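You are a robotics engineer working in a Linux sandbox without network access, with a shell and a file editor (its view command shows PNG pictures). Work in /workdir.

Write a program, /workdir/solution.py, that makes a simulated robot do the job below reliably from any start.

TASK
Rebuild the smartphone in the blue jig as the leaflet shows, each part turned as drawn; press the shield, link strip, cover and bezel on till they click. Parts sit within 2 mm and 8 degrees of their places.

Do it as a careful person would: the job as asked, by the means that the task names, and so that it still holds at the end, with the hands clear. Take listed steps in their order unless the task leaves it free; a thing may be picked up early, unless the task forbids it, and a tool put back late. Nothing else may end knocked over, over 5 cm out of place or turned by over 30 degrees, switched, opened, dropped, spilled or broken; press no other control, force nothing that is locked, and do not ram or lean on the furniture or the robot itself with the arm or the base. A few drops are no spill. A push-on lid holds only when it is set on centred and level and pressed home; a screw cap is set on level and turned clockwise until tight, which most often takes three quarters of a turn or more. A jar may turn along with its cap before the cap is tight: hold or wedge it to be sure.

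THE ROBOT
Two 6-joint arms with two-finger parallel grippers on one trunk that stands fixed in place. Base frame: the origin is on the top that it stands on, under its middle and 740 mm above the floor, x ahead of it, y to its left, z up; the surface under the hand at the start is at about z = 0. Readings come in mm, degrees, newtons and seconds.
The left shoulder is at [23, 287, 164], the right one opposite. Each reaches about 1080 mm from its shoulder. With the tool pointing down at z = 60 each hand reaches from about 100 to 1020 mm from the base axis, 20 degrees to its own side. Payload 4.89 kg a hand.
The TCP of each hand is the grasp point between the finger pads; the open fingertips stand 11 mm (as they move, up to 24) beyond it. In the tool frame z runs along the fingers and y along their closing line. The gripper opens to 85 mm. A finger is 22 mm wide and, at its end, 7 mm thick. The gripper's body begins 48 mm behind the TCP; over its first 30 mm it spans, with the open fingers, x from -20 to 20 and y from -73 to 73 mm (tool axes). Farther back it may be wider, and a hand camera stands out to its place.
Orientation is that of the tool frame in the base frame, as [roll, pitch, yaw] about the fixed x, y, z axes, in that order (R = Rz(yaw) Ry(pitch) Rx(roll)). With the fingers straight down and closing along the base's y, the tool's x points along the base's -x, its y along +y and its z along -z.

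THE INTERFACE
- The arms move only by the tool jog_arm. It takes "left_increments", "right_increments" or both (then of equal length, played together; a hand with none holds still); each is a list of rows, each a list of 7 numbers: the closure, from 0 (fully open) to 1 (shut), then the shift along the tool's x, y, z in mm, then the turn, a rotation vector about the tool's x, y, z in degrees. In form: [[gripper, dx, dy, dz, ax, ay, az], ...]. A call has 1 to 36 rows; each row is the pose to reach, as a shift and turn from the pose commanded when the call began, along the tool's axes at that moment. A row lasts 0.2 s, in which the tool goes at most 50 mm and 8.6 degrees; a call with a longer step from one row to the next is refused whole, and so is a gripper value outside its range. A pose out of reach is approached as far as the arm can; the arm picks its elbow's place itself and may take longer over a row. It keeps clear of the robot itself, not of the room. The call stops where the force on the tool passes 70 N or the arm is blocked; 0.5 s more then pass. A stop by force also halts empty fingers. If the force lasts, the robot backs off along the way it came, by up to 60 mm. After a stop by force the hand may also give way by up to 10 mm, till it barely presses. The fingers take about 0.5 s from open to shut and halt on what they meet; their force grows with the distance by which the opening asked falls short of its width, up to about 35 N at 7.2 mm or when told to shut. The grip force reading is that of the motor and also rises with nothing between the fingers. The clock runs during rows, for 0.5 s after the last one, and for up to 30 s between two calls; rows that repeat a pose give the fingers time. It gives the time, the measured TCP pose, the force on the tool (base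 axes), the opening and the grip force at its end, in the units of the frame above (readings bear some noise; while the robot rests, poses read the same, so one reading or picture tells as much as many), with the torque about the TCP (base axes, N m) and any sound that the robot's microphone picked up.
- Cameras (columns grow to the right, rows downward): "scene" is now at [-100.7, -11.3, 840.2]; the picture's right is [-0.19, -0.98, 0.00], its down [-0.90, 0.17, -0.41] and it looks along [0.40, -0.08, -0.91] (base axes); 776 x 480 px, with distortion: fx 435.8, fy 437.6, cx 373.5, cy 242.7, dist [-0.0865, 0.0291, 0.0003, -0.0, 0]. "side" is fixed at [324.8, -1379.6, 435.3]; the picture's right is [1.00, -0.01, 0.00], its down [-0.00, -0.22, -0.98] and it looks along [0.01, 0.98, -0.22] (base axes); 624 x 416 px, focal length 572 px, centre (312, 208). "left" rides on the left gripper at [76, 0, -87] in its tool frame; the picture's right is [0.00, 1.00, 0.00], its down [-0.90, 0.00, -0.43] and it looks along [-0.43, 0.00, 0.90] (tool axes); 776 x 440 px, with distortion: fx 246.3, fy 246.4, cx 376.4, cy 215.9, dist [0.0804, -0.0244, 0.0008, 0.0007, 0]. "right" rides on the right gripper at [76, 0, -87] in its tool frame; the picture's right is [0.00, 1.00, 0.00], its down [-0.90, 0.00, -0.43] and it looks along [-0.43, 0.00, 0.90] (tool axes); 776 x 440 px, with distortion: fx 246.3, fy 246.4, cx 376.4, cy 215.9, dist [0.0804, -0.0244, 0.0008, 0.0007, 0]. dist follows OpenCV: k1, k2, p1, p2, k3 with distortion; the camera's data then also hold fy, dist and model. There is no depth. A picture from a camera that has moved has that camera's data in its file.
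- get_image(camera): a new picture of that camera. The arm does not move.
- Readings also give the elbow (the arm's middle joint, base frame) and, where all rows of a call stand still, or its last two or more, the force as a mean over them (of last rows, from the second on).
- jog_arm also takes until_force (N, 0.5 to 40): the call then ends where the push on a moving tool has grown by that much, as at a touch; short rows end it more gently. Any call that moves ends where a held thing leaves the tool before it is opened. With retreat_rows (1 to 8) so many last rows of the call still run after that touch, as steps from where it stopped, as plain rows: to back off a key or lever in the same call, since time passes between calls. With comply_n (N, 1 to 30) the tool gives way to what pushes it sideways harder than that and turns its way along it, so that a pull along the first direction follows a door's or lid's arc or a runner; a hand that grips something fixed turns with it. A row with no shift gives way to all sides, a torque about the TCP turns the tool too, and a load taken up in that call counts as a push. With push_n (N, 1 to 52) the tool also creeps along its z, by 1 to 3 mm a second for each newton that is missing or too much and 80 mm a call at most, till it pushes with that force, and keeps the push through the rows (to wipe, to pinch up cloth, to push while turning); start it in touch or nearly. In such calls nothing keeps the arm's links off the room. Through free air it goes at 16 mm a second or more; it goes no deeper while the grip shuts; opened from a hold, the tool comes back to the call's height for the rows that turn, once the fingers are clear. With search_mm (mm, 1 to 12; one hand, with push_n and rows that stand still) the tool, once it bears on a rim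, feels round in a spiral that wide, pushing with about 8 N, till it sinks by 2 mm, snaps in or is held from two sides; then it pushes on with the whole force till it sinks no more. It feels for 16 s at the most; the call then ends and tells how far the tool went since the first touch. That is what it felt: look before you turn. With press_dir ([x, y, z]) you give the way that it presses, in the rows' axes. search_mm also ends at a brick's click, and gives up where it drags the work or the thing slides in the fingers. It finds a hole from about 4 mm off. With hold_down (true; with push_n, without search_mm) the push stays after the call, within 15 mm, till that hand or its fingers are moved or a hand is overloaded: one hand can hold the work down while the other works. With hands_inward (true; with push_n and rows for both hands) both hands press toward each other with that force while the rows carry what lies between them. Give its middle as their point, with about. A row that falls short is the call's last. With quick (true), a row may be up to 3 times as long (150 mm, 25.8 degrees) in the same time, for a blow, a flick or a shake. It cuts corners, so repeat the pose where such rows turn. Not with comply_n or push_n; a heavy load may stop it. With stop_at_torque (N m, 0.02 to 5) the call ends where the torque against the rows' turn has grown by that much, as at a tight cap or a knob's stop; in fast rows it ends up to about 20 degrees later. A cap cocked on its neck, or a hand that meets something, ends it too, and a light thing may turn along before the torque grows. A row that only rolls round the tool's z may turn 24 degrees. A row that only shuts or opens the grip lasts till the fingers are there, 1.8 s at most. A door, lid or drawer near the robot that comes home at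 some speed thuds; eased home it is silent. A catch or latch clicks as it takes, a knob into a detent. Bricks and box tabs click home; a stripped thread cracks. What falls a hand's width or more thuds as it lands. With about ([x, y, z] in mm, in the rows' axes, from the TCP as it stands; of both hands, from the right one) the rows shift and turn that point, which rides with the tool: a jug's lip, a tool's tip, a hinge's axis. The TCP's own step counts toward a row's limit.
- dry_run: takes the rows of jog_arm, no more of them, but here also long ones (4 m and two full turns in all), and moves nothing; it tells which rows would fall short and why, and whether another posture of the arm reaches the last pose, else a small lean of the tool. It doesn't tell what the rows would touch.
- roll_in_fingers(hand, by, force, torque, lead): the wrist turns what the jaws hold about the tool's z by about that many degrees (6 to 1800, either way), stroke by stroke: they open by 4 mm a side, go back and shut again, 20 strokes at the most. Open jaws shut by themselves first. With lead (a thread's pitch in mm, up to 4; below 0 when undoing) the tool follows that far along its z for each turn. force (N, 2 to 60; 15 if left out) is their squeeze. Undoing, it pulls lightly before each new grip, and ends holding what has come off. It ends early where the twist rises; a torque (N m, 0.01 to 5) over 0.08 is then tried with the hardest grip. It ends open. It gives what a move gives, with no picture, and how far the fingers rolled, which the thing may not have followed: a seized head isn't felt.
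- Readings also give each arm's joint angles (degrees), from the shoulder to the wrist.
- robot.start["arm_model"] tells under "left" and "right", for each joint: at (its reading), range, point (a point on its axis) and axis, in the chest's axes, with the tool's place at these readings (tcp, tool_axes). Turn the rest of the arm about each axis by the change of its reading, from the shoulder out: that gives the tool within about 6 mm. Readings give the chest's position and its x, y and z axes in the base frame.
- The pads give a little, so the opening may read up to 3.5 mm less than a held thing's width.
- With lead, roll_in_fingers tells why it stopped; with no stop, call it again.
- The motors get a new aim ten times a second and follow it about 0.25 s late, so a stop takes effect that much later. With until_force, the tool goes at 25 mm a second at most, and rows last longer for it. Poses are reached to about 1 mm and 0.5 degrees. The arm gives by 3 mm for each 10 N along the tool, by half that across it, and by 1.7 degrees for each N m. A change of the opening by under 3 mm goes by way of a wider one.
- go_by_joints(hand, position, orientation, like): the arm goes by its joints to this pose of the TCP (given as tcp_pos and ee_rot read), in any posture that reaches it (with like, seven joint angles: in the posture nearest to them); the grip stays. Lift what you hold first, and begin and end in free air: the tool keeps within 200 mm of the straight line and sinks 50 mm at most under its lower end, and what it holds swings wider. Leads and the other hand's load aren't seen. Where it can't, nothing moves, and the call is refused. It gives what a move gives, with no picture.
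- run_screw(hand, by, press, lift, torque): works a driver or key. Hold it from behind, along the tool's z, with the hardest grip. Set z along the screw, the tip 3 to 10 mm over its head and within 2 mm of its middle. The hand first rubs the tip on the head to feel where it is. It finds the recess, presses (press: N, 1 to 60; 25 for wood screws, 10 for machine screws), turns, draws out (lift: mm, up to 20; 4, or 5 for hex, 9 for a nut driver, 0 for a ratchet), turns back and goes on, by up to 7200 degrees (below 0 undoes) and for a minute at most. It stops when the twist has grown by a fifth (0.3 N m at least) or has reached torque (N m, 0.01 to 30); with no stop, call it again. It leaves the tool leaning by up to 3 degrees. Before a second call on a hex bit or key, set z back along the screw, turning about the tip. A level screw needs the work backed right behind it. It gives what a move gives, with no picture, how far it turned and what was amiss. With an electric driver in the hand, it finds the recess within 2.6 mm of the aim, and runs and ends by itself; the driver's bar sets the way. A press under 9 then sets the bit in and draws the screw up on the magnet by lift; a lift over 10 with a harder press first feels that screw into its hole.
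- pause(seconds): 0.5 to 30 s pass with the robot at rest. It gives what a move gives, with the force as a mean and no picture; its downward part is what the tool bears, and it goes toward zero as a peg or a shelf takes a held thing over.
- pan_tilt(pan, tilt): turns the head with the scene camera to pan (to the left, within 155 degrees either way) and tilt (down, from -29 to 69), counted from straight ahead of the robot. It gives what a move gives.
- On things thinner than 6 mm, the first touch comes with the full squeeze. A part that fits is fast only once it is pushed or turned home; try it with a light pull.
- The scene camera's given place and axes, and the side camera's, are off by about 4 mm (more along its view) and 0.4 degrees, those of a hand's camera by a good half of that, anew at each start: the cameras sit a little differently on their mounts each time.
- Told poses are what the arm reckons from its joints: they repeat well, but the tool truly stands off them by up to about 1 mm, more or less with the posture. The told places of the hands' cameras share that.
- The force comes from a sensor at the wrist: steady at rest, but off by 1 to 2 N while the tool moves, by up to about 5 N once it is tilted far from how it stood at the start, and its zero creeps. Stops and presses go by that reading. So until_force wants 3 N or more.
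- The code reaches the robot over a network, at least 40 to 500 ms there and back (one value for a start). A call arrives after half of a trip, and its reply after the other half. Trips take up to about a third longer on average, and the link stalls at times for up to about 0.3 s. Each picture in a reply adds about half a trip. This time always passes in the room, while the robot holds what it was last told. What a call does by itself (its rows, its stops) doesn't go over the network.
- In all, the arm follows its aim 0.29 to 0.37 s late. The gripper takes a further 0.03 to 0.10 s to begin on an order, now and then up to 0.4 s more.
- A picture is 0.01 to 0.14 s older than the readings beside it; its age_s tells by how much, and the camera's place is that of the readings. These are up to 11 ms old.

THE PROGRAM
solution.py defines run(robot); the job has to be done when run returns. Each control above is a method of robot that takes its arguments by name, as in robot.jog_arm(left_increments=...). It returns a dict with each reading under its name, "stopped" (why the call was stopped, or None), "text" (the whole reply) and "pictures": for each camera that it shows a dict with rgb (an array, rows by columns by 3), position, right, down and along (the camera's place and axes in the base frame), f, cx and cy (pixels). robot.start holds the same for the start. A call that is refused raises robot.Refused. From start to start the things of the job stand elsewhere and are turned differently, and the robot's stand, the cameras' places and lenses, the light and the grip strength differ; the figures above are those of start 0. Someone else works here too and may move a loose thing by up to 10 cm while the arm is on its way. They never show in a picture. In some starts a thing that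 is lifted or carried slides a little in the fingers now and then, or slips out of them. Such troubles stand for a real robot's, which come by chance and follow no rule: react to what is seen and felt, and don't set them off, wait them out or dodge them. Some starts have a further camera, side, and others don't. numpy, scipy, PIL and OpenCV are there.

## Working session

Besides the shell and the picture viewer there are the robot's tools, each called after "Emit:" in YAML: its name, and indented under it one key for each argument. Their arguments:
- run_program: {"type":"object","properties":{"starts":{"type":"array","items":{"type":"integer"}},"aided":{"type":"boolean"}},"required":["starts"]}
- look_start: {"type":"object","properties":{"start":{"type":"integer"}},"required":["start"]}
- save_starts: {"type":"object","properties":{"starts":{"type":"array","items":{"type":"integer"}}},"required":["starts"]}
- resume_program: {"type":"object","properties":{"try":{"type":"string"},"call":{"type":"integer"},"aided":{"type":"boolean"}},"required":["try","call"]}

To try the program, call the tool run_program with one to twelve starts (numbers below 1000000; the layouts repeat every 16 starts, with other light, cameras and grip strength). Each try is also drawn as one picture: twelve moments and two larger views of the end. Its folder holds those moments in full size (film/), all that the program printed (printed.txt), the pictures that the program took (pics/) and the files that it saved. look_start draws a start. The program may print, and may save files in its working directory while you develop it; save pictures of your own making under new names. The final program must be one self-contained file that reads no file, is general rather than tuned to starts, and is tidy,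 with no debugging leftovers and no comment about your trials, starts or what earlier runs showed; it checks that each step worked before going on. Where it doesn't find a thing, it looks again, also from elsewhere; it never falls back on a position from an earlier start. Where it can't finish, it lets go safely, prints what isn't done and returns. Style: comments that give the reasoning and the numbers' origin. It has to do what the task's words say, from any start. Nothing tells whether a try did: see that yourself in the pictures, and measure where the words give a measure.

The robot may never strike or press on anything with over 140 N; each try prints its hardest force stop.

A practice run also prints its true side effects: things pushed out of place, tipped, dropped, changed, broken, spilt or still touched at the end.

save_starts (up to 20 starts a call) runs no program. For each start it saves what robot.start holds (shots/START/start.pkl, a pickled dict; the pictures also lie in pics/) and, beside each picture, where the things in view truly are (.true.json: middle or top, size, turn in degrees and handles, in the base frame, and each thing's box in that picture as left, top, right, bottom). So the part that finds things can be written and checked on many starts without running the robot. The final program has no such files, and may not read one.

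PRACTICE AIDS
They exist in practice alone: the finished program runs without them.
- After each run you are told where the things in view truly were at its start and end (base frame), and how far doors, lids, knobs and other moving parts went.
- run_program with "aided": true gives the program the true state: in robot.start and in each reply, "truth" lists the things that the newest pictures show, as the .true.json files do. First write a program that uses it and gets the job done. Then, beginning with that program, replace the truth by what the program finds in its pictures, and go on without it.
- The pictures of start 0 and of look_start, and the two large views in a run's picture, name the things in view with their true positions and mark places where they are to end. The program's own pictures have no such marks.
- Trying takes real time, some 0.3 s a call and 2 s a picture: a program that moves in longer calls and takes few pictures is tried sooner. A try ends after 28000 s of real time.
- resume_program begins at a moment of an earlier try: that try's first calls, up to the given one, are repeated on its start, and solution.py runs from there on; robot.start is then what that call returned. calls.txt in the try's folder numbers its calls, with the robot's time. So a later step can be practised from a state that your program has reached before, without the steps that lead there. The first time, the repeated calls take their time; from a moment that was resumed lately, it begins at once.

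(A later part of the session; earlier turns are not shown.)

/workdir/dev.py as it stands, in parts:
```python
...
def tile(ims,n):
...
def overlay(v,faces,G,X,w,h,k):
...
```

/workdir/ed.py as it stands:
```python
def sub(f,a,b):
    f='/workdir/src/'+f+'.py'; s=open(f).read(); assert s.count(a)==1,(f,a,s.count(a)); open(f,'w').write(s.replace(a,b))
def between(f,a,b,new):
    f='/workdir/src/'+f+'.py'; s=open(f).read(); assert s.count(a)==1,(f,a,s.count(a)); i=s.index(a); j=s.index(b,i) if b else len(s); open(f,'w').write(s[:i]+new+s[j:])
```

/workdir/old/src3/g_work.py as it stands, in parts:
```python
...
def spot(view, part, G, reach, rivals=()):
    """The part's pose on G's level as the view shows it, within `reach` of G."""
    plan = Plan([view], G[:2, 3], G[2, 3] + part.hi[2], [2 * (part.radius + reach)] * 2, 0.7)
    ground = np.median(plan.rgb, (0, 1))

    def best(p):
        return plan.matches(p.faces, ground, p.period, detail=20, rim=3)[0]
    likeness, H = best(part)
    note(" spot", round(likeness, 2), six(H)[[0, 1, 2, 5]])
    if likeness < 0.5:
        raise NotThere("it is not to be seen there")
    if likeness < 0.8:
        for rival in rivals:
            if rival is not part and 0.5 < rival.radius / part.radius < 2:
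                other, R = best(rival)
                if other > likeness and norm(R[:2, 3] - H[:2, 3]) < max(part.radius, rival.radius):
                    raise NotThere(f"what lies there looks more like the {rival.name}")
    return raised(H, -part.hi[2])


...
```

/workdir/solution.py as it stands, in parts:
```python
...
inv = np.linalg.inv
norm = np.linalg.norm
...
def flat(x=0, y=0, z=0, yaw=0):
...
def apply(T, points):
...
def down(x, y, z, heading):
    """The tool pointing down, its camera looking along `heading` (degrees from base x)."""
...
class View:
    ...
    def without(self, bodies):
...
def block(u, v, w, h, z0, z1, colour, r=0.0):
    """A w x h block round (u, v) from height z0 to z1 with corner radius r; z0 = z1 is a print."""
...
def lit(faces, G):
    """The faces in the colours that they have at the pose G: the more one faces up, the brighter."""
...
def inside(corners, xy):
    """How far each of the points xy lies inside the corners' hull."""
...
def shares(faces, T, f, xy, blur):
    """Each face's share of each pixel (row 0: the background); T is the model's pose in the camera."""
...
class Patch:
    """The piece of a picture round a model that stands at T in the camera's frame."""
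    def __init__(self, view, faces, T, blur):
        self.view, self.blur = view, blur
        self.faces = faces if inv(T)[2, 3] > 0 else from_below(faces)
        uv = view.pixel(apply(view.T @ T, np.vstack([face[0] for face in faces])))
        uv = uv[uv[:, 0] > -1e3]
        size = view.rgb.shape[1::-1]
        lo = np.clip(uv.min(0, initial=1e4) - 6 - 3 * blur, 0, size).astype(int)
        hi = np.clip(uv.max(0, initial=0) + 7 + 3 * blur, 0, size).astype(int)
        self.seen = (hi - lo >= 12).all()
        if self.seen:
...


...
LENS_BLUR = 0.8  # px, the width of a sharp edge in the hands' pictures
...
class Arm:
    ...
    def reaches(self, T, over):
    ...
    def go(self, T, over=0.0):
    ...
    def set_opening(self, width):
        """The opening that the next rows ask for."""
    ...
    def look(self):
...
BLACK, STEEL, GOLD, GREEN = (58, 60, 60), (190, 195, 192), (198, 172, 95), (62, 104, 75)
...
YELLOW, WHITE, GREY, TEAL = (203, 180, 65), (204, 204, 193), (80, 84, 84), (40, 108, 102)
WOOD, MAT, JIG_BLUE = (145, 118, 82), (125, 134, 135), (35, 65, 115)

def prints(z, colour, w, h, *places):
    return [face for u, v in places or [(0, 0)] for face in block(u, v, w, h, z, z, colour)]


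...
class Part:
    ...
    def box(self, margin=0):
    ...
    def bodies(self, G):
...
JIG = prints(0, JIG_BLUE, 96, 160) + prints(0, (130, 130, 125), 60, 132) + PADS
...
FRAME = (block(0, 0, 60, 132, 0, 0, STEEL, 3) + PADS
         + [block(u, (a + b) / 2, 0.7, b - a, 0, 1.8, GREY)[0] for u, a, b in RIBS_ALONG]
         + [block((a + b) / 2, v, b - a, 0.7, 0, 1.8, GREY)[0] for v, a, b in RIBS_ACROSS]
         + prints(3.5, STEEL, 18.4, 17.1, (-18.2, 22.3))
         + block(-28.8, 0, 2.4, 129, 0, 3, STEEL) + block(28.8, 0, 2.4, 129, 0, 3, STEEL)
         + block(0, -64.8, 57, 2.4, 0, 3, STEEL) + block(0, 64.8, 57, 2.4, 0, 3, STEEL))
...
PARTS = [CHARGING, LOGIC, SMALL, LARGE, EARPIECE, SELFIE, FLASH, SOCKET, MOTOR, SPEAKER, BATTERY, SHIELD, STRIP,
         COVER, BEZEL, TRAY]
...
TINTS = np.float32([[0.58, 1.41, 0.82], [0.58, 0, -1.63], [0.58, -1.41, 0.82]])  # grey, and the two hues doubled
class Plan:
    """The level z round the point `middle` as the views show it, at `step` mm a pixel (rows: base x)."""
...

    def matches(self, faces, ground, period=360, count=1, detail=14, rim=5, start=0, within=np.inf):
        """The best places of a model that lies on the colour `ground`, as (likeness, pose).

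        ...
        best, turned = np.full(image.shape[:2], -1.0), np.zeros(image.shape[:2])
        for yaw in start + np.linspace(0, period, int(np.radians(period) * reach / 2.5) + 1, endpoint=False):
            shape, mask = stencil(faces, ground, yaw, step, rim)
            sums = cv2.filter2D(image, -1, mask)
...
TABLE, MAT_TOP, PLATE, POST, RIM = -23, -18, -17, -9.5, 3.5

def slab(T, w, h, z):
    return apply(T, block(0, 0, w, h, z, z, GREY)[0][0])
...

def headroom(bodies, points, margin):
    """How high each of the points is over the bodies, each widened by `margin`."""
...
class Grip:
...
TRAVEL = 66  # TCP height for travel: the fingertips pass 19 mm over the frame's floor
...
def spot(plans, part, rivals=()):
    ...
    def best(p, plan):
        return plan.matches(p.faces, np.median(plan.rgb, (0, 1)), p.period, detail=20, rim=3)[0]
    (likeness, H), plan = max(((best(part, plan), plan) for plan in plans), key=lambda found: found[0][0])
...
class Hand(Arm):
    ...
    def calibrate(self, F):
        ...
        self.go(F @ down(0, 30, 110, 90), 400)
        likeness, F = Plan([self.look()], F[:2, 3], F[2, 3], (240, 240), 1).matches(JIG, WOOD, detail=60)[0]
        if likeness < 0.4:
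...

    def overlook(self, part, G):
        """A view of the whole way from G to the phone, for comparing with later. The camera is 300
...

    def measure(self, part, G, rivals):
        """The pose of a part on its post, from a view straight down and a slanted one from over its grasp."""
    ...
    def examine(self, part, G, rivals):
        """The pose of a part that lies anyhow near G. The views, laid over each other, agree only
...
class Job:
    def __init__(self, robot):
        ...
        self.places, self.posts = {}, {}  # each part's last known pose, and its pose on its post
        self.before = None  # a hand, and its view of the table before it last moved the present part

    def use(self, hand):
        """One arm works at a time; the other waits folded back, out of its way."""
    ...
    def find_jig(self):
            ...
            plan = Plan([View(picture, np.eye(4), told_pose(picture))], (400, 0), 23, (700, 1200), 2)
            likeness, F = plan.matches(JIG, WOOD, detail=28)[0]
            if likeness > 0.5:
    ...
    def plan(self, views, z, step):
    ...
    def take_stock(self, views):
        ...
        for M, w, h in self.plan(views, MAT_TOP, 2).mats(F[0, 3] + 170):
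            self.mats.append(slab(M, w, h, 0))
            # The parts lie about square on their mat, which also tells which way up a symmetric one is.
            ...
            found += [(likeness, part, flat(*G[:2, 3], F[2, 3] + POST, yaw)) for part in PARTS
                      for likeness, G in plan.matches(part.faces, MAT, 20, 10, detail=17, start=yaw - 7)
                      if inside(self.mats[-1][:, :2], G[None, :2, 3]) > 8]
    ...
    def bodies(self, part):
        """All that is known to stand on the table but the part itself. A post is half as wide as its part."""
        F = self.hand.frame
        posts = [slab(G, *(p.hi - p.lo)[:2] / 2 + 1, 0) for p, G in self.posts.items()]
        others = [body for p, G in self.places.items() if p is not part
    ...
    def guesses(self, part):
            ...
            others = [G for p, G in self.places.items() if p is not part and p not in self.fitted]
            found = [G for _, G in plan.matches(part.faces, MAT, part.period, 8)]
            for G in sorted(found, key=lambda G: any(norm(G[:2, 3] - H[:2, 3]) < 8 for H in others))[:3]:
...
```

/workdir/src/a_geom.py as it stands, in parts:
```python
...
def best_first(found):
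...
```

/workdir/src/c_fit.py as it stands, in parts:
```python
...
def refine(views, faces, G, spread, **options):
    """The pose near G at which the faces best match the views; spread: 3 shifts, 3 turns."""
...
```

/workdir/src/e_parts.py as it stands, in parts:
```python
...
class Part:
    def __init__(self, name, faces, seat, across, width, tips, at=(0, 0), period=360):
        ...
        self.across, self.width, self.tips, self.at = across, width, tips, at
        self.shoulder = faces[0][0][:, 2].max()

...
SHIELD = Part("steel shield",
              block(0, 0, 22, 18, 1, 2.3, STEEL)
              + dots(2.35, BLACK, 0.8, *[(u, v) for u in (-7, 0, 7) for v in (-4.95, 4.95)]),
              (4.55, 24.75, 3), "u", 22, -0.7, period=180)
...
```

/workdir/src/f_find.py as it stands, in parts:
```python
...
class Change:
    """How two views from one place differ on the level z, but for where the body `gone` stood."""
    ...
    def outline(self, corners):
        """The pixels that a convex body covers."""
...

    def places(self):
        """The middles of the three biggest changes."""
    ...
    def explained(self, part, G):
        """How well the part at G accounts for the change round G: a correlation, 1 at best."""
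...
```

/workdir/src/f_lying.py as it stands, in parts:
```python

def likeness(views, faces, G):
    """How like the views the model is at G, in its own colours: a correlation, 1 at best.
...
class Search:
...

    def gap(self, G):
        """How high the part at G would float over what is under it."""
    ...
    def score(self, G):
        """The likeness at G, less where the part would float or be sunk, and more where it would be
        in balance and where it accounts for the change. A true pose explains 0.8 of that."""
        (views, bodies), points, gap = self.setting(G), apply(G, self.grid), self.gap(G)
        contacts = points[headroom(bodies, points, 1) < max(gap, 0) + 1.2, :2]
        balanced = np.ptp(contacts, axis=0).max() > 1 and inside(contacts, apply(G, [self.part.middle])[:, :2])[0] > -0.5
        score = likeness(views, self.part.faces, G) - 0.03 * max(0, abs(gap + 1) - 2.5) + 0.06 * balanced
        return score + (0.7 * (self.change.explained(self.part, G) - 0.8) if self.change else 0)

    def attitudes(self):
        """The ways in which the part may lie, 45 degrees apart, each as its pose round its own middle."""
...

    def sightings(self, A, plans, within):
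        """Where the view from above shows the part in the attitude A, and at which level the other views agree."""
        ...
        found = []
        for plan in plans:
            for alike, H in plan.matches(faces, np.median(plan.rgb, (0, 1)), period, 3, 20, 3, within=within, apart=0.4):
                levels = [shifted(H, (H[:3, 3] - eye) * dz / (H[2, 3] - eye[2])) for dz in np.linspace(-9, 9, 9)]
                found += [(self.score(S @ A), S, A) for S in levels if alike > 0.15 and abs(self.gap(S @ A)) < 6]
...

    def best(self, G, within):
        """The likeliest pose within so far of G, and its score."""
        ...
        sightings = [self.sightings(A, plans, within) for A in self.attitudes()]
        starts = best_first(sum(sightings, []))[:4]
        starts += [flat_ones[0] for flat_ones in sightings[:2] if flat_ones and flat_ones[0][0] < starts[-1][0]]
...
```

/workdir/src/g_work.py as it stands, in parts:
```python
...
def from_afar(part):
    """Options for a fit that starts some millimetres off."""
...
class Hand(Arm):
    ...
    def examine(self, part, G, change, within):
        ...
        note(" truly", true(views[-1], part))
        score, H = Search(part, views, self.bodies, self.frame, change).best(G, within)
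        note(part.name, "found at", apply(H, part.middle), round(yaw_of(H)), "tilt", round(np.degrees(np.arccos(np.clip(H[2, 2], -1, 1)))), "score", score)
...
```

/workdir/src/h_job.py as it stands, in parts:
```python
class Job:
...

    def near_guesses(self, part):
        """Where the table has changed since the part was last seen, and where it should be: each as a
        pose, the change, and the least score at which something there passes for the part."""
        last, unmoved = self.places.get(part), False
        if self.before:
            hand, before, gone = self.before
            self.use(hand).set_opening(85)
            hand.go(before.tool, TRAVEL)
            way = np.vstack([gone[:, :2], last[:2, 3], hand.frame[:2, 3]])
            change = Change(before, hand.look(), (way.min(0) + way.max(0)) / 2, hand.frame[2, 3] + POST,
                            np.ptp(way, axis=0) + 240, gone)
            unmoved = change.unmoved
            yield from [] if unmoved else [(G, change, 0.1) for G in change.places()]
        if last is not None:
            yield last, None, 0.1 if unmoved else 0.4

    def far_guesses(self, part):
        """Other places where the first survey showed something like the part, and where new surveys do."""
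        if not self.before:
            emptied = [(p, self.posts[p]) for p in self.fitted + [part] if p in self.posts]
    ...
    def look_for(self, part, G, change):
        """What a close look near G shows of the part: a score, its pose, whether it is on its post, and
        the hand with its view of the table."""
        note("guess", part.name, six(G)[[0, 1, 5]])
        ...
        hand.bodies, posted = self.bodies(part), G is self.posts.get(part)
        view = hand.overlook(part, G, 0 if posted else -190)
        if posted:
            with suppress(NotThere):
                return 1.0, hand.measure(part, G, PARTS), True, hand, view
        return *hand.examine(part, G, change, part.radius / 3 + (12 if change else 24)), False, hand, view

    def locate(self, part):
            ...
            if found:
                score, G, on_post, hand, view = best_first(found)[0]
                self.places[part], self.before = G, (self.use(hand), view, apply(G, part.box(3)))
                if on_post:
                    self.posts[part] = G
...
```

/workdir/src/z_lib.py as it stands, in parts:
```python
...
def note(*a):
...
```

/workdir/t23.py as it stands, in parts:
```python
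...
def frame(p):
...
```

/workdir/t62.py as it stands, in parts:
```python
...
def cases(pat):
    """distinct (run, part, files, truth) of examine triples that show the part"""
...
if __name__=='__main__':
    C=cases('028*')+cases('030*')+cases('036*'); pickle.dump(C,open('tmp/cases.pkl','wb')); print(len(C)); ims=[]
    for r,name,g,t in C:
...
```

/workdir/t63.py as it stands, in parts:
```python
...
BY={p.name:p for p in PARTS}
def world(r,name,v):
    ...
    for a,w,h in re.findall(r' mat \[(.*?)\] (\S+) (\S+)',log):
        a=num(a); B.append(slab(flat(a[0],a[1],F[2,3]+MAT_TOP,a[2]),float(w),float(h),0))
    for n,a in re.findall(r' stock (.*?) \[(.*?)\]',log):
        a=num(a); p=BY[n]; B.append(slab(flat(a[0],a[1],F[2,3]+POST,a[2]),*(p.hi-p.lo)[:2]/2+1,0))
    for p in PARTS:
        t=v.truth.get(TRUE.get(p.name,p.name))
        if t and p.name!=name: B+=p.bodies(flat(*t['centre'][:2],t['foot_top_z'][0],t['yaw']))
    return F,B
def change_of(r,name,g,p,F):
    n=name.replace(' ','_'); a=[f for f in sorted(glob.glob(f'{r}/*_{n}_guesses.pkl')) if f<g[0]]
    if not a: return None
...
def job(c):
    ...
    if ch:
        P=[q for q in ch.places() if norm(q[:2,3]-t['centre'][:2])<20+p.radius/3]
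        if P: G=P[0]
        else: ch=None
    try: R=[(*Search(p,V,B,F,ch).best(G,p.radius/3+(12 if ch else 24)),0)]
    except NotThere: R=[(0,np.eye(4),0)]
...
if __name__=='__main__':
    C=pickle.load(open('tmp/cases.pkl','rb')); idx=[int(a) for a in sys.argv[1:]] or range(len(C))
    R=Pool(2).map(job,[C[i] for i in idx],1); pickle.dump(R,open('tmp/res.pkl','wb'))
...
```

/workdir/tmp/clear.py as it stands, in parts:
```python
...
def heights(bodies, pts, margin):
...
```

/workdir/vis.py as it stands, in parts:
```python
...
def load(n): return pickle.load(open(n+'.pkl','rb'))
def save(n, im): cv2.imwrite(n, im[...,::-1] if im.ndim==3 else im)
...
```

View /tmp/a.png

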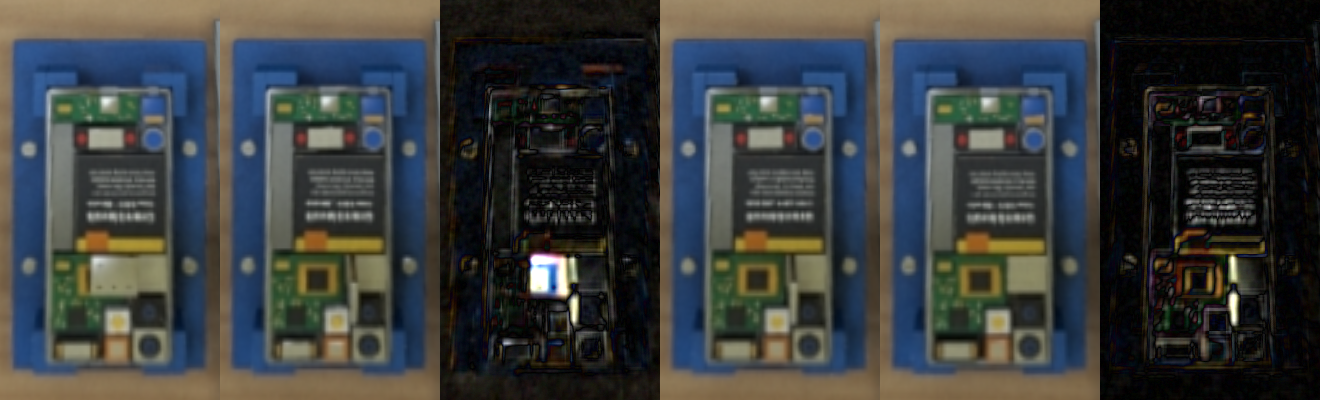

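```bash
cd /workdir && export OMP_NUM_THREADS=1 OPENBLAS_NUM_THREADS=1 && rm -rf old/src6 && cp -r src old/src6 && python3 - <<'P'
from ed import *
# solid slabs
between('f_grip','def slab(','def headroom(','''def slab(T, w, h, z0, z1):
    return apply(T, block(0, 0, w, h, z0, z1, GREY)[0][0])


def jig_bodies(F):
    """The table, the jig's base plate and four corner stops, and the frame."""
    stops = [slab(F @ flat(a * u, b * v), w, h, PLATE, RIM) for a in (-1, 1) for b in (-1, 1)
             for u, v, w, h in ((33.5, 62.5, 7, 21), (26.5, 69.5, 21, 7))]
    return [slab(F, 3000, 3000, TABLE, TABLE), slab(F, 96, 160, TABLE, PLATE)] + stops + [apply(F, face[0]) for face in FRAME]


''')
sub('h_job','slab(M, w, h, 0)','slab(M, w, h, TABLE - MAT_TOP, 0)')
sub('h_job','slab(G, *(p.hi - p.lo)[:2] / 2 + 1, 0)','slab(G, *(p.hi - p.lo)[:2] / 2 + 1, MAT_TOP - POST, 0)')
# metal
sub('e_parts','''

def prints(''','''DULL = (118, 116, 88)  # steel where it mirrors the room rather than a lamp


def finishes(faces):
    """The model as it is, and with its steel dull if it has any."""
    steel = [np.allclose(np.cross(colour, STEEL), 0) for _, colour in faces]
    dull = [(corners, colour * DULL / STEEL if shiny else colour) for (corners, colour), shiny in zip(faces, steel)]
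    return [faces, dull] if any(steel) else [faces]


def prints(''')
between('f_lying','def likeness(','    def gap(','''def likeness(view, faces, G):
    """How like the view the model is at G, in its own colours: a correlation, 1 at best.
    Sheen and shadows change slowly across a picture, so most of what is slow is taken out first."""
    def detail(rgb):
        rgb = rgb.reshape(*patch.shape, 3)
        rgb = (rgb - 0.85 * cv2.GaussianBlur(rgb, (0, 0), 3)).reshape(-1, 3)[near] @ TINTS
        return rgb - rgb.mean(0)
    patch = Patch(view, faces, inv(view.T) @ G, LENS_BLUR)
    if not patch.seen:
        return 0
    body = (patch.shares[0] < 0.7).reshape(patch.shape).astype(np.uint8)
    near = (cv2.dilate(body, cv2.getStructuringElement(cv2.MORPH_ELLIPSE, (7, 7))).ravel() > 0) & patch.free
    rim = near & (patch.shares[0] > 0.9)
    if not rim.any():
        return 0
    seen, ground = detail(patch.rgb), np.median(patch.rgb[rim], 0)
    drawn = [detail(patch.shares.T @ [ground, *(colour for _, colour in lit(f, G))]) for f in finishes(patch.faces)]
    return max((d * seen).sum() / (norm(d) + 1) for d in drawn) / np.sqrt((seen ** 2).sum() + len(seen) * 8 ** 2)  # 8: grain


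class Search:
    """The search for a part that lies anyhow within so far of G, in views of which the last is from
    straight above. `bodies` is what it may lie on or under; `change` tells where it has come, if known."""

    def __init__(self, part, G, within, views, bodies, change):
        self.part, self.middle, self.within, self.views, self.change = part, G[:2, 3], within, views, change
        self.bodies = [body for body in bodies if inside(body[:, :2], G[None, :2, 3]) > -within - part.radius - 15]
        self.heights = np.array([(body[:, 2].min(), body[:, 2].max()) for body in self.bodies])
        self.grid = np.stack(np.meshgrid(*np.linspace(part.lo, part.hi, 7).T), -1).reshape(-1, 3)

    def setting(self, G):
        """The views and the bodies that count for a part at G: the phone, or a part on its post, may hang over it."""
        top = apply(G, self.part.box())[:, 2].max()
        over = [body for body, high in zip(self.bodies, self.heights[:, 1] > top + 3) if high]
        under = [body for body, low in zip(self.bodies, self.heights[:, 0] < top - 0.5) if low]
        return [view.without(over) for view in self.views], under

''')
sub('f_lying','''        score = likeness(views, self.part.faces, G) - 0.03 * max(0, abs(gap + 1) - 2.5) + 0.06 * balanced
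        return score + (0.7 * (self.change.explained(self.part, G) - 0.8) if self.change else 0)
''','''        alike = np.mean([likeness(view, self.part.faces, G) for view in views])
        unexplained = self.change.unexplained(self.part, G) if self.change else 0
        return alike - 0.03 * max(0, abs(gap + 1) - 2.5) + 0.06 * balanced - 0.7 * unexplained
''')
sub('f_lying','''        """The likeness at G, less where the part would float or be sunk, and more where it would be
        in balance and where it accounts for the change. A true pose explains 0.8 of that."""
        (views, bodies), points, gap = self.setting(G), apply(G, self.grid), self.gap(G)
''','''        """The likeness at G: more where the part would be in balance, and less where it would float or be
        sunk, or would not account for the change."""
        (views, bodies), points, gap = self.setting(G), apply(G, self.grid), self.gap(G)
        if abs(gap) > 12:
            return -1
''')
sub('f_lying','def sightings(self, A, plans, within):','def sightings(self, A, plans):')
sub('f_lying','''            for alike, H in plan.matches(faces, np.median(plan.rgb, (0, 1)), period, 3, 20, 3, within=within, apart=0.4):
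''','''            ground = np.median(plan.rgb, (0, 1))
            for alike, H in plan.matches(finishes(faces), ground, period, 3, 20, 3, within=self.within, apart=0.4):
''')
between('f_lying','    def best(self','        starts = ','''    def best(self, floor):
        """The likeliest pose and its score; `floor` is the height of the frame's floor."""
        size = [2 * (self.part.radius + self.within) + 12] * 2
        plans = [Plan(self.views[-1:], self.middle, floor + z, size, 0.7) for z in (-16, 2)]  # on the table, on the phone
        sightings = [self.sightings(A, plans) for A in self.attitudes()]
''')
sub('g_work','Search(part, views, self.bodies, self.frame, change).best(G, within)','Search(part, G, within, views, self.bodies, change).best(self.frame[2, 3])')
# matches takes a list of looks
sub('f_find','def matches(self, faces, ground,','def matches(self, looks, ground,')
sub('f_find','''"""The best places of a model that lies on the colour `ground`, as (likeness, pose).''','''"""The best places of a model, in any of its `looks`, that lies on the colour `ground`, as (likeness, pose).''')
sub('f_find','for face in faces])\n        step','for face in looks[0]])\n        step')
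sub('f_find','''        for yaw in start + np.linspace(0, period, int(np.radians(period) * reach / 2.5) + 1, endpoint=False):
''','''        yaws = start + np.linspace(0, period, int(np.radians(period) * reach / 2.5) + 1, endpoint=False)
        for yaw, faces in product(yaws, looks):
''')
sub('g_work','plan.matches(p.faces,','plan.matches([p.faces],')
sub('g_work','.matches(JIG,','.matches([JIG],')
sub('h_job','plan.matches(JIG,','plan.matches([JIG],')
sub('h_job','plan.matches(part.faces, MAT, 20,','plan.matches([part.faces], MAT, 20,')
sub('h_job','plan.matches(part.faces, MAT, part.period, 8)','plan.matches([part.faces], MAT, part.period, 8)')
# change
between('f_find','    def places(self):',None,'''    def places(self, bodies):
        """The middles of the three biggest changes, each where the line of sight comes down on the bodies."""
        amount = self.amount * self.open
        level = max(4 * np.median(amount[self.open]), 0.25 * amount.max())
        mask = cv2.morphologyEx((amount > level).astype(np.uint8), cv2.MORPH_CLOSE, np.ones((9, 9), np.uint8))
        _, labels, _, middles = cv2.connectedComponentsWithStats(mask)
        sums = np.bincount(labels.ravel(), amount.ravel() ** 2)
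        order = [k for k in np.argsort(-sums) if k > 0][:3]
        note(" changes", amount.max(), [((self.corner + middles[k][::-1]).round().tolist(), round(sums[k])) for k in order])
        for k in order:
            if sums[k] > 0.1 * sums[order[0]] and amount[labels == k].max() > 40:
                point = np.append(self.corner + middles[k][::-1], self.z)
                sight = point + np.outer(np.arange(20, -20, -1), (self.eye - point) / (self.eye - point)[2])
                yield flat(*sight[np.argmax(headroom(bodies, sight, 0) < 3)])

    def unexplained(self, part, G):
        """By how much the part at G accounts less for the change round G than a true pose does, which
        correlates with it by 0.8. Where the two views tell nothing, that is 0."""
        body, around = (self.outline(apply(G, part.box(margin))) for margin in (0, 6 + part.radius / 2))
        told, amount = body & self.open, np.minimum(self.amount, 50)
        correlation = amount[told].sum() / np.sqrt((told.sum() + 10) * ((amount[around & self.open] ** 2).sum() + 1))
        return (0.8 - correlation) * told.sum() / (body.sum() + 1)
''')
between('g_work','    def overlook(','    def measure(','''    def overlook(self, G):
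        """A view of the phone, the table in front of it and the way from G, for comparing with later.
        The camera is 300 over the table and sees 125 back from the tool, and far ahead and to the sides."""
        u = apply(inv(self.frame), G[:3, 3])[0]
        self.set_opening(85)
        for v in (-50, -10, 30):
            T = self.frame @ down(u / 2, v, 195, 90)
            if self.reaches(T, TRAVEL):
                break
        self.go(T, TRAVEL)
        return self.look()

''')
between('h_job','    def near_guesses(','    def far_guesses(','''    def near_guesses(self, part):
        """Where the table has changed since the part was first found, and where it was last: each as a
        pose, the change, and the least score at which something there passes for the part."""
        last = self.places.get(part)
        if not self.before:
            yield from [] if last is None else [(last, None, 0.4)]
            return
        hand, before, gone = self.before
        self.use(hand).set_opening(85)
        hand.go(before.tool, TRAVEL)
        way = np.vstack([gone[:, :2], last[:2, 3], hand.frame[:2, 3]])
        change = Change(before, hand.look(), (way.min(0) + way.max(0)) / 2, hand.frame[2, 3] + POST,
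                        np.ptp(way, axis=0) + 280, gone)
        if not change.unmoved:
            for G in sorted(change.places(self.bodies(part)), key=lambda G: norm((G - last)[:2, 3]) > 25):
                yield G, change, 0.1
        yield last, change, 0.1 if change.unmoved else 0.3

''')
sub('h_job','''        """What a close look near G shows of the part: a score, its pose, whether it is on its post, and
        the hand with its view of the table."""''','''        """What a close look near G shows of the part: a score, its pose, whether it is on its post, and the hand."""''')
sub('h_job','''        view = hand.overlook(part, G, 0 if posted else -190)
        if posted:
            with suppress(NotThere):
                return 1.0, hand.measure(part, G, PARTS), True, hand, view
        return *hand.examine(part, G, change, part.radius / 3 + (12 if change else 24)), False, hand, view
''','''        if posted:
            with suppress(NotThere):
                return 1.0, hand.measure(part, G, PARTS), True, hand
        return *hand.examine(part, G, change, part.radius / 3 + (24 if G is self.places.get(part) else 15)), False, hand
''')
sub('h_job','''                score, G, on_post, hand, view = best_first(found)[0]
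                self.places[part], self.before = G, (self.use(hand), view, apply(G, part.box(3)))
''','''                score, G, on_post, hand = best_first(found)[0]
                self.use(hand)
                self.places[part] = G
                self.before = self.before or (hand, hand.overlook(G), apply(G, part.box(3)))
''')
sub('h_job','''its view of the table before it last moved the present part''','''its view of the table with the present part where that was first found''')
P
sed -i 's/float(w),float(h),0))/float(w),float(h),-5,0))/; s/\/2+1,0))/\/2+1,-8.5,0))/; s/ch.places()/ch.places(B)/; s/Search(p,V,B,F,ch).best(G,p.radius\/3+(12 if ch else 24))/Search(p,G,p.radius\/3+(15 if ch else 24),V,B,ch).best(F[2,3])/; s/_{n}_guesses.pkl/_{n}*_guesses.pkl/' t63.py
sed -i "s/cases('036\*')/cases('036*')+cases('038*')/" t62.py; python3 t62.py | head -1; ./fin.sh; cp old/fallback_037.py solution.py; time python3 t63.py
```

```text
73
undefined set() unused {'run'} longest 131
1471 solution.py
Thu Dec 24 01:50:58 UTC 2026
0 ok  101 charging  ch tilt   8 z5 17s 0.63 0.8s n102 tips [-0.5 -0.4 -1.5] w12 lean -0->8 y.y 1.00 True
2 BAD 101 small cam ch tilt 180 z8 4s 0.22 [ 2. 1. 2. 135.] 0.4s n44 tips [-0. -1.6 1.6] w13 lean -35->100 y.y 1.00 False
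3 ok  101 small cam ch tilt 180 z8 4s 0.39 0.7s n139 tips [ 0.1 -3.8 0. ] w13 lean -35->140 y.y 1.00 False
5 ok  101 selfie ca ch tilt 180 z7 4s 0.67 0.7s n23 tips [ 0. -8. -1.2] w11 lean -35->145 y.y 1.00 False
7 ok  101 headphone ch tilt 180 z2 7s 0.91 0.8s n121 tips [ 0.2 -5.5 -2.2] w11 lean -35->139 y.y 1.00 False
8 ok  101 loudspeak ch tilt  22 z13 10s 0.78 0.8s n162 tips [-1.6 -0.1 -1.7] w12 lean -22->-0 y.y 1.00 True
9 ok  101 battery   ch tilt   6 z5 7s 0.62 2.3s n107 tips [-1. 0.1 -3.4] w46 lean -0->10 y.y 1.00 True
12 BAD 101 back cove ch tilt   5 z15 10s 0.50 [ 0. -1. -4. 0.] 0.5s n154 tips [ 0. -0. 0.] w60 lean -0->-0 y.y 1.00 True
13 ok  101 camera be ch tilt  20 z11 17s 0.81 0.8s n144 tips [-0.2 0. 2.5] w30 lean -0->-0 y.y 1.00 True
15 ok  104 logic boa ch tilt  23 z14 13s 0.79 0.9s n75 tips [ 5.2 -0. -1.3] w36 lean 22->0 y.y 1.00 True
19 BAD 104 earpiece  ch tilt  90 z10 8s 0.45 [11. 11. 1. 90.] 0.3s n57 tips [-0.2 -0. -7.8] w10 lean -35->55 y.y 1.00 False
22 ok  104 vibration ch tilt  14 z26 6s 0.74 2.5s n123 tips [ 0.1 9.5 -1. ] w11 lean -0->13 y.y 1.00 True
24 ok  104 loudspeak ch tilt  15 z29 12s 0.92 1.2s n140 tips [-0.5 0.1 0.2] w12 lean -0->15 y.y 1.00 True
25 BAD 104 battery   ch tilt   0 z7 7s 0.41 [ 0. -0. 4. 11.] 2.1s n60 tips [-0.3 -0.1 0.6] w46 lean -0->10 y.y 1.00 True
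26 ok  104 steel shi ch tilt 180 z1 11s 0.78 1.5s n90 tips [ 0. 0. -3.] w18 lean -35->145 y.y 1.00 False
27 BAD 104 link stri ch tilt  90 z9 30s 0.22 [-1. 1. -5. 91.] []
29 ok  200 flash     ch tilt   0 z25 4s 0.90 []
31 BAD 201 SIM tray  -- tilt   0 z24 15s 0.40 [ 24. -17. 10. 39.] 0.8s n26 tips [-0.1 -1.8 3.1] w22 lean -0->-39 y.y 1.00 False
32 BAD 205 charging  -- tilt   0 z15 21s 0.27 [-1. -1. 3. 45.] 0.5s n52 tips [ 0. -4. -2.5] w40 lean -35->10 y.y 1.00 True
33 BAD 205 loudspeak -- tilt   0 z15 11s 0.62 [ 0. -4. 5. 40.] 0.4s n83 tips [-2.8 -0.2 -1.1] w12 lean -35->5 y.y 1.00 True
34 BAD 205 battery   -- tilt   0 z15 6s 0.23 [ 0. -8. -14. 13.] 1.3s n39 tips [10.6 0. 3.8] w46 lean -0->13 y.y 1.00 True
35 BAD 205 steel shi ch tilt 103 z14 12s 0.40 [ 0. 1. 3. 73.] []
36 BAD 205 link stri ch tilt 180 z6 31s 0.78 [-0. -0. 1. 11.] 1.3s n104 tips [ 0.1 30. 0. ] w8 lean -0->1 y.y 1.00 True
38 ok  207 headphone ch tilt   8 z26 8s 0.63 0.4s n62 tips [-0. -0. 3.5] w11 lean -0->-0 y.y 1.00 True
45 ok  213 SIM tray  ch tilt  53 z12 11s 0.87 0.6s n53 tips [ 0.5 -5.1 -3. ] w22 lean -0->53 y.y 1.00 False
49 BAD 101 logic boa ch tilt   0 z29 12s 0.42 [-15. 10. -1. 0.] 0.8s n88 tips [4. 0. 0.] w36 lean -0->-0 y.y 1.00 True
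54 ok  101 loudspeak ch tilt  11 z5 12s 0.94 1.2s n80 tips [ 0.2 -0.2 1.1] w12 lean -0->-9 y.y 1.00 True
55 ok  101 battery   ch tilt   8 z6 7s 0.71 2.3s n197 tips [-0.3 0.1 0.7] w43 lean -0->-3 y.y 1.00 True
58 BAD 101 steel shi ch tilt  90 z37 13s 0.07 [ 19. -10. -28. 135.] []
59 BAD 101 steel shi ch tilt 180 z1 10s 0.57 [-0. -0. -2. 0.] 0.5s n80 tips [ 0. -0. 1.] w22 lean -0->-0 y.y 1.00 True
60 BAD 101 steel shi -- tilt 180 z1 11s 0.22 [ 4. 3. 11. 45.] 0.6s n61 tips [-0. 1. -0.1] w22 lean -35->10 y.y 1.00 True
61 ok  104 charging  ch tilt  25 z11 20s 0.59 1.0s n98 tips [-1.1 -0.1 -0.5] w12 lean -24->0 y.y 1.00 True
65 ok  104 headphone ch tilt 180 z7 8s 0.75 0.7s n10 tips [-14. 0. -1.8] w12 lean -35->145 y.y 1.00 False
66 BAD 104 headphone -- tilt 180 z7 9s 0.58 [ 0. -2. 7. 64.] 0.4s n31 tips [ 0. -4.5 -6.7] w11 lean -0->63 y.y 1.00 False
67 BAD 104 headphone ch tilt 180 z7 8s 0.51 [ 1. -2. 7. 45.] 0.4s n43 tips [-0. -5.5 -0.7] w11 lean 45->-0 y.y 1.00 True
68 ok  104 loudspeak ch tilt 180 z7 12s 0.69 1.3s n68 tips [ 0. -4. -0.7] w30 lean -35->145 y.y 1.00 False
69 ok  104 loudspeak ch tilt 180 z2 10s 0.90 1.0s n163 tips [ 0. -5.6 -1.8] w30 lean -35->140 y.y 1.00 False
70 BAD 104 loudspeak ch tilt  90 z6 10s 0.64 [ 2. 1. 2. 70.] 0.7s n68 tips [-0.3 -5.4 0.4] w30 lean -0->70 y.y 1.00 False
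55 of 73 scores [0.26 0.39 0.59 0.6  0.62 0.63 0.63 0.67 0.67 0.67 0.69 0.71 0.72 0.73 0.74 0.74 0.75 0.75 0.76 0.77 0.78 0.78 0.79 0.79 0.79 0.79 0.8  0.81 0.81 0.82 0.82 0.84 0.85 0.85 0.85 0.85 0.87 0.87 0.87
 0.88 0.88 0.89 0.89 0.89 0.9  0.9  0.91 0.92 0.93 0.93 0.94 0.94 0.95 0.95 0.97]
real	6m40.331s
user	12m41.061s
sys	0m0.797s
```

```bash
cd /workdir && export OMP_NUM_THREADS=1 OPENBLAS_NUM_THREADS=1 && cat > t67.py <<'P'
from t63 import *
C=pickle.load(open('tmp/cases.pkl','rb')); ims=[]
for i in map(int,sys.argv[1:]):
    r,name,g,t=C[i]; V=[lv(f) for f in g]; p=BY[name]; F,B=world(r,name,V[-1])
    G=flat(*t['centre'][:2],t['foot_top_z'][0],t['yaw']); ch=change_of(r,name,g,p,F)
    S=Search(p,G,p.radius/3+15,V,B,ch)
    H=refine(V,p.faces,G,[3,3,3,5,5,10],**from_afar(p))
    for X in (G,H): print(i,name,six(X),'score',round(S.score(X),2),'gap',S.gap(X),[round(float(likeness(v,p.faces,X)),2) for v in S.setting(X)[0]],ch and ch.unexplained(p,X))
    size=[2*(p.radius+S.within)+12]*2; plans=[Plan(V[-1:],S.middle,F[2,3]+z,size,0.7) for z in (-16,2)]
    A=S.attitudes()[0]; print('  ',[(round(s,2),six(H)[[0,1,2,5]]) for s,H,_ in S.sightings(A,plans)])
    faces=[(apply(A,c),k) for c,k in p.faces]
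    for pl in plans: print('  ',[(round(s,2),six(H)[[0,1,5]]) for s,H in pl.matches(finishes(faces),np.median(pl.rgb,(0,1)),p.period,3,20,3,within=S.within,apart=0.4)])
    n=max(48,int(p.radius*4)); ims.append(np.hstack([cv2.resize(overlay(v,p.faces[:2],G,t['centre'],n,n,2),(200,200)) for v in V]))
save('/tmp/a.png',tile(ims,2))
P
python3 t67.py 33 34 49 12
```

```text
33 loudspeaker [ 207. -274.   13.    0.    0.  -88.] score -1 gap 13.2 [0.91, 0.84, 0.86] None
33 loudspeaker [ 206.9  -274.49   13.28    1.03   -1.99  -88.43] score -1 gap 13.124076606595073 [0.93, 0.93, 0.95] None
   [(np.float64(0.48), array([ 207.78, -274.37,    4.55,   90.  ])), (np.float64(0.15), array([ 216.97, -254.97,    0.05,   32.73]))]
   [(np.float64(0.9), array([ 207.55, -274.38,   90.  ])), (np.float64(0.3), array([ 215.9 , -255.82,   32.73])), (np.float64(0.28), array([ 198.27, -255.82,  147.27]))]
   [(np.float64(0.91), array([ 205.69, -274.38,   90.  ])), (np.float64(0.33), array([ 214.04, -255.82,   40.91])), (np.float64(0.31), array([ 227.04, -275.31,    0.  ]))]
34 battery [ 359. -184.   13.    0.    0.  -88.] score -1 gap 13.2 [0.65, 0.63, 0.66] 0.0
34 battery [ 359.07 -183.69   13.02    0.73   -0.84  -87.56] score -1 gap 12.777492085796448 [0.66, 0.65, 0.68] 0.0
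   [(np.float64(0.46), array([ 358.73, -183.98,    4.55,  -90.  ])), (np.float64(0.28), array([ 360.71, -200.  ,    2.3 ,  -80.  ]))]
   [(np.float64(0.83), array([ 359.04, -183.96,  -90.  ])), (np.float64(0.55), array([ 361.27, -199.54,  -80.  ])), (np.float64(0.53), array([ 359.04, -166.15,  -90.  ]))]
   [(np.float64(0.79), array([ 359.04, -183.96,  -90.  ])), (np.float64(0.52), array([ 361.27, -199.54,  -80.  ])), (np.float64(0.48), array([ 361.27, -168.38, -100.  ]))]
49 logic board [328.  -3.  27.   0.   0. -87.] score 0.68 gap 0.5 [0.58, 0.68, 0.5] -0.043812232342636856
49 logic board [328.01  -2.93  27.37  -0.29  -0.58 -87.29] score 0.69 gap 0.8287326357106508 [0.57, 0.72, 0.51] -0.044219958423867466
   [(np.float64(0.19), array([329.46,   4.63,  29.5 , -40.  ])), (np.float64(0.11), array([314.17,   6.33,  29.5 , 100.  ]))]
   [(np.float64(0.37), array([323.57,   8.39, -20.  ])), (np.float64(0.26), array([335.87,  -0.4 , -20.  ])), (np.float64(0.25), array([309.52,   6.63, 100.  ]))]
   [(np.float64(0.36), array([328.85,   4.87, -40.  ])), (np.float64(0.24), array([321.82, -25.  ,  50.  ])), (np.float64(0.23), array([313.03,   6.63, 100.  ]))]
12 back cover [ 334. -256.   10.    0.    0.  -73.] score 0.42 gap -3.3999999999999986 [0.31, 0.41, 0.36] 0.0030647019955495395
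12 back cover [ 334.14 -256.55   14.05   -0.64    0.13  -72.45] score 0.5 gap 0.4846469825780133 [0.38, 0.48, 0.49] 0.014987211161336146
   [(np.float64(0.26), array([ 332.2 , -257.76,   15.9 ,  -70.24])), (np.float64(0.18), array([ 335.09, -254.94,   15.9 ,  -70.24]))]
   [(np.float64(0.6), array([ 333.72, -256.28,  -70.24])), (np.float64(0.43), array([ 298.24, -269.58,  105.37])), (np.float64(0.42), array([ 364.77, -238.54,   17.56]))]
   [(np.float64(0.63), array([ 333.72, -256.28,  -70.24])), (np.float64(0.43), array([ 298.24, -265.15,  105.37])), (np.float64(0.4), array([ 360.33, -229.67,   17.56]))]
```

View /tmp/a.png

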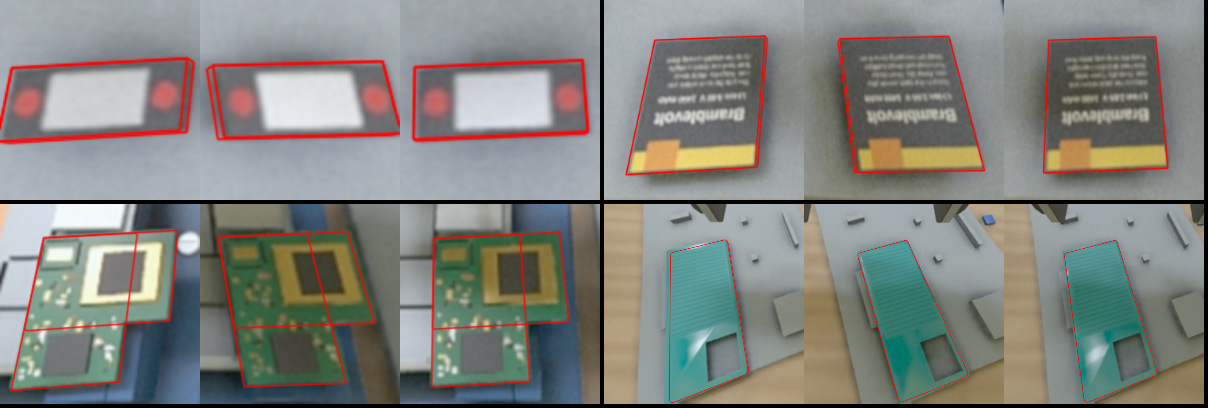

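```bash
cd /workdir && export OMP_NUM_THREADS=1 OPENBLAS_NUM_THREADS=1 && python3 - <<'P'
from ed import *
sub('f_lying','''        if abs(gap) > 12:
            return -1
''','')
sub('f_lying','''        for plan in plans:
            ground = np.median(plan.rgb, (0, 1))
            for alike, H in plan.matches(finishes(faces), ground, period, 3, 20, 3,''','''        for plan, rim in zip(plans, (3, 1)):  # the table is a plain ground, the phone is not
            ground = np.median(plan.rgb, (0, 1))
            for alike, H in plan.matches(finishes(faces), ground, period, 3, 20, rim,''')
sub('e_parts','''              block(0, 0, 22, 18, 1, 2.3, STEEL)
''','''              block(0, 0, 20, 16, 0.95, 1, 0.65 * np.array(STEEL))[:1] + block(0, 0, 22, 18, 1, 2.3, STEEL)
''')
sub('e_parts','''self.shoulder = faces[0][0][:, 2].max()''','''self.shoulder = max(corners[:, 2].max() for corners, _ in faces[:2])''')
P
python3 - <<'P'
from dev import *
print([(p.name,p.shoulder,p.faces[0][0][:,2].max()) for p in PARTS if p.shoulder!=p.faces[0][0][:,2].max()])
P
time python3 t63.py 2 3 12 19 22 24 25 26 32 33 34 35 38 45 49 56 57 58 59 60 66 67 70
```

```text
[('steel shield', np.float64(2.3), np.float64(1.0))]multiprocessing.pool.RemoteTraceback: 
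"""
Traceback (most recent call last):
  File "/workdir/t63.py", line 34, in job
    try: R=[(*Search(p,G,p.radius/3+(15 if ch else 24),V,B,ch).best(F[2,3]),0)]
              ~~~~~~~~~~~~~~~~~~~~~~~~~~~~~~~~~~~~~~~~~~~~~~~~~~~~~^^^^^^^^
  File "/workdir/src/f_lying.py", line 91, in best
    found = best_first(match for _, H, A in starts for match in self.fitted(H, A))
  File "/workdir/src/a_geom.py", line 57, in best_first
    return sorted(found, key=lambda match: -match[0])
  File "/workdir/src/f_lying.py", line 91, in <genexpr>
    found = best_first(match for _, H, A in starts for match in self.fitted(H, A))
                                                                ~~~~~~~~~~~^^^^^^
  File "/workdir/src/f_lying.py", line 82, in fitted
    yield self.score(H @ A), H @ A
          ~~~~~~~~~~^^^^^^^
  File "/workdir/src/f_lying.py", line 49, in score
    balanced = np.ptp(contacts, axis=0).max() > 1 and inside(contacts, apply(G, [self.part.middle])[:, :2])[0] > -0.5
               ~~~~~~^^^^^^^^^^^^^^^^^^
ValueError: zero-size array to reduction operation maximum which has no identity
"""

The above exception was the direct cause of the following exception:

Traceback (most recent call last):
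  File "/workdir/t63.py", line 45, in <module>
    R=Pool(2).map(job,[C[i] for i in idx],1); pickle.dump(R,open('tmp/res.pkl','wb'))
ValueError: zero-size array to reduction operation maximum which has no identity

real	1m58.861s
user	3m52.378s
sys	0m0.346s
```

```bash
cd /workdir && export OMP_NUM_THREADS=1 OPENBLAS_NUM_THREADS=1 && python3 - <<'P'
from ed import *
sub('f_grip','''    return [slab(F, 3000, 3000, TABLE, TABLE), slab(F, 96, 160, TABLE, PLATE)] + stops + [apply(F, face[0]) for face in FRAME]''',
'''    return ([slab(F, 3000, 3000, TABLE - 740, TABLE), slab(F, 96, 160, TABLE, PLATE)] + stops
            + [apply(F, corners) for corners, _ in FRAME])''')
sub('h_job','''                with suppress(NotThere):
                    found +=''','''                with suppress(NotThere, ValueError):  # the latter from a fit that has nothing to hold on to
                    found +=''')
P
time python3 t63.py 2 3 12 19 22 24 25 26 32 33 34 35 38 45 49 56 57 58 59 60 66 67 70
```

```text
2 BAD 101 small cam ch tilt 180 z8 5s 0.22 [ 2. 1. 2. 135.] 0.5s n44 tips [-0. -1.6 1.6] w13 lean -35->100 y.y 1.00 False
3 ok  101 small cam ch tilt 180 z8 5s 0.39 0.8s n139 tips [ 0.1 -3.8 0. ] w13 lean -35->140 y.y 1.00 False
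12 BAD 101 back cove ch tilt   5 z15 10s 0.50 [ 0. -1. -4. 0.] 0.4s n154 tips [ 0. -0. 0.] w60 lean -0->-0 y.y 1.00 True
19 BAD 104 earpiece  ch tilt  90 z10 8s 0.45 [11. 11. 1. 90.] 0.4s n57 tips [-0.2 -0. -7.8] w10 lean -35->55 y.y 1.00 False
22 ok  104 vibration ch tilt  14 z26 6s 0.75 2.6s n142 tips [0. 0.1 2.5] w11 lean -0->13 y.y 0.87 True
24 ok  104 loudspeak ch tilt  15 z29 12s 0.93 1.2s n143 tips [-0.5 0.1 0.3] w12 lean -0->15 y.y 1.00 True
25 BAD 104 battery   ch tilt   0 z7 7s 0.41 [ 0. -0. 4. 11.] 2.2s n60 tips [-0.3 -0.1 0.6] w46 lean -0->10 y.y 1.00 True
26 BAD 104 steel shi ch tilt 180 z1 11s 0.73 [ 0. -0. 0. 0.] 0.7s n44 tips [ 0. 0. -1.] w18 lean -0->-0 y.y 1.00 True
35 BAD 205 steel shi ch tilt 103 z14 12s 0.33 [ -5. -1. 9. 135.] 0.9s n34 tips [-0. 3.8 -7.8] w22 lean -35->100 y.y 1.00 False
38 ok  207 headphone ch tilt   8 z26 8s 0.63 0.4s n62 tips [-0. -0. 3.5] w11 lean -0->-0 y.y 1.00 True
45 ok  213 SIM tray  ch tilt  53 z12 11s 0.87 0.6s n53 tips [ 0.5 -5.1 -3. ] w22 lean -0->53 y.y 1.00 False
49 BAD 101 logic boa ch tilt   0 z29 12s 0.42 [-15. 10. -1. 0.] 0.8s n88 tips [4. 0. 0.] w36 lean -0->-0 y.y 1.00 True
57 BAD 101 steel shi ch tilt   2 z28 13s 0.46 [ -1. -0. 1. 180.] 1.6s n124 tips [-0. -2. -3.] w22 lean -35->145 y.y 1.00 False
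58 BAD 101 steel shi ch tilt  90 z37 13s 0.13 [ 27. -4. -20. 0.] 0.8s n16 tips [-0. -6. 1.4] w22 lean -0->-0 y.y 1.00 True
59 BAD 101 steel shi ch tilt 180 z1 10s 0.58 [-0. -0. -2. 0.] 0.5s n80 tips [-0. -0. 1.] w22 lean -0->-0 y.y 1.00 True
60 BAD 101 steel shi -- tilt 180 z1 13s 0.44 [ -3. 0. 0. 178.] 1.3s n139 tips [-0.2 -0.1 -3.8] w18 lean -35->143 y.y 1.00 False
66 BAD 104 headphone -- tilt 180 z7 9s 0.58 [ 0. -2. 7. 64.] 0.5s n31 tips [ 0. -4.5 -6.7] w11 lean -0->63 y.y 1.00 False
67 BAD 104 headphone ch tilt 180 z7 9s 0.51 [ 1. -2. 7. 45.] 0.4s n43 tips [-0. -5.5 -0.7] w11 lean 45->-0 y.y 1.00 True
70 BAD 104 loudspeak ch tilt  90 z6 11s 0.64 [ 2. 1. 2. 70.] 0.7s n68 tips [-0.3 -5.4 0.4] w30 lean -0->70 y.y 1.00 False
9 of 23 scores [0.38 0.39 0.39 0.63 0.65 0.75 0.82 0.87 0.93]
real	2m0.985s
user	3m53.829s
sys	0m0.398s
```

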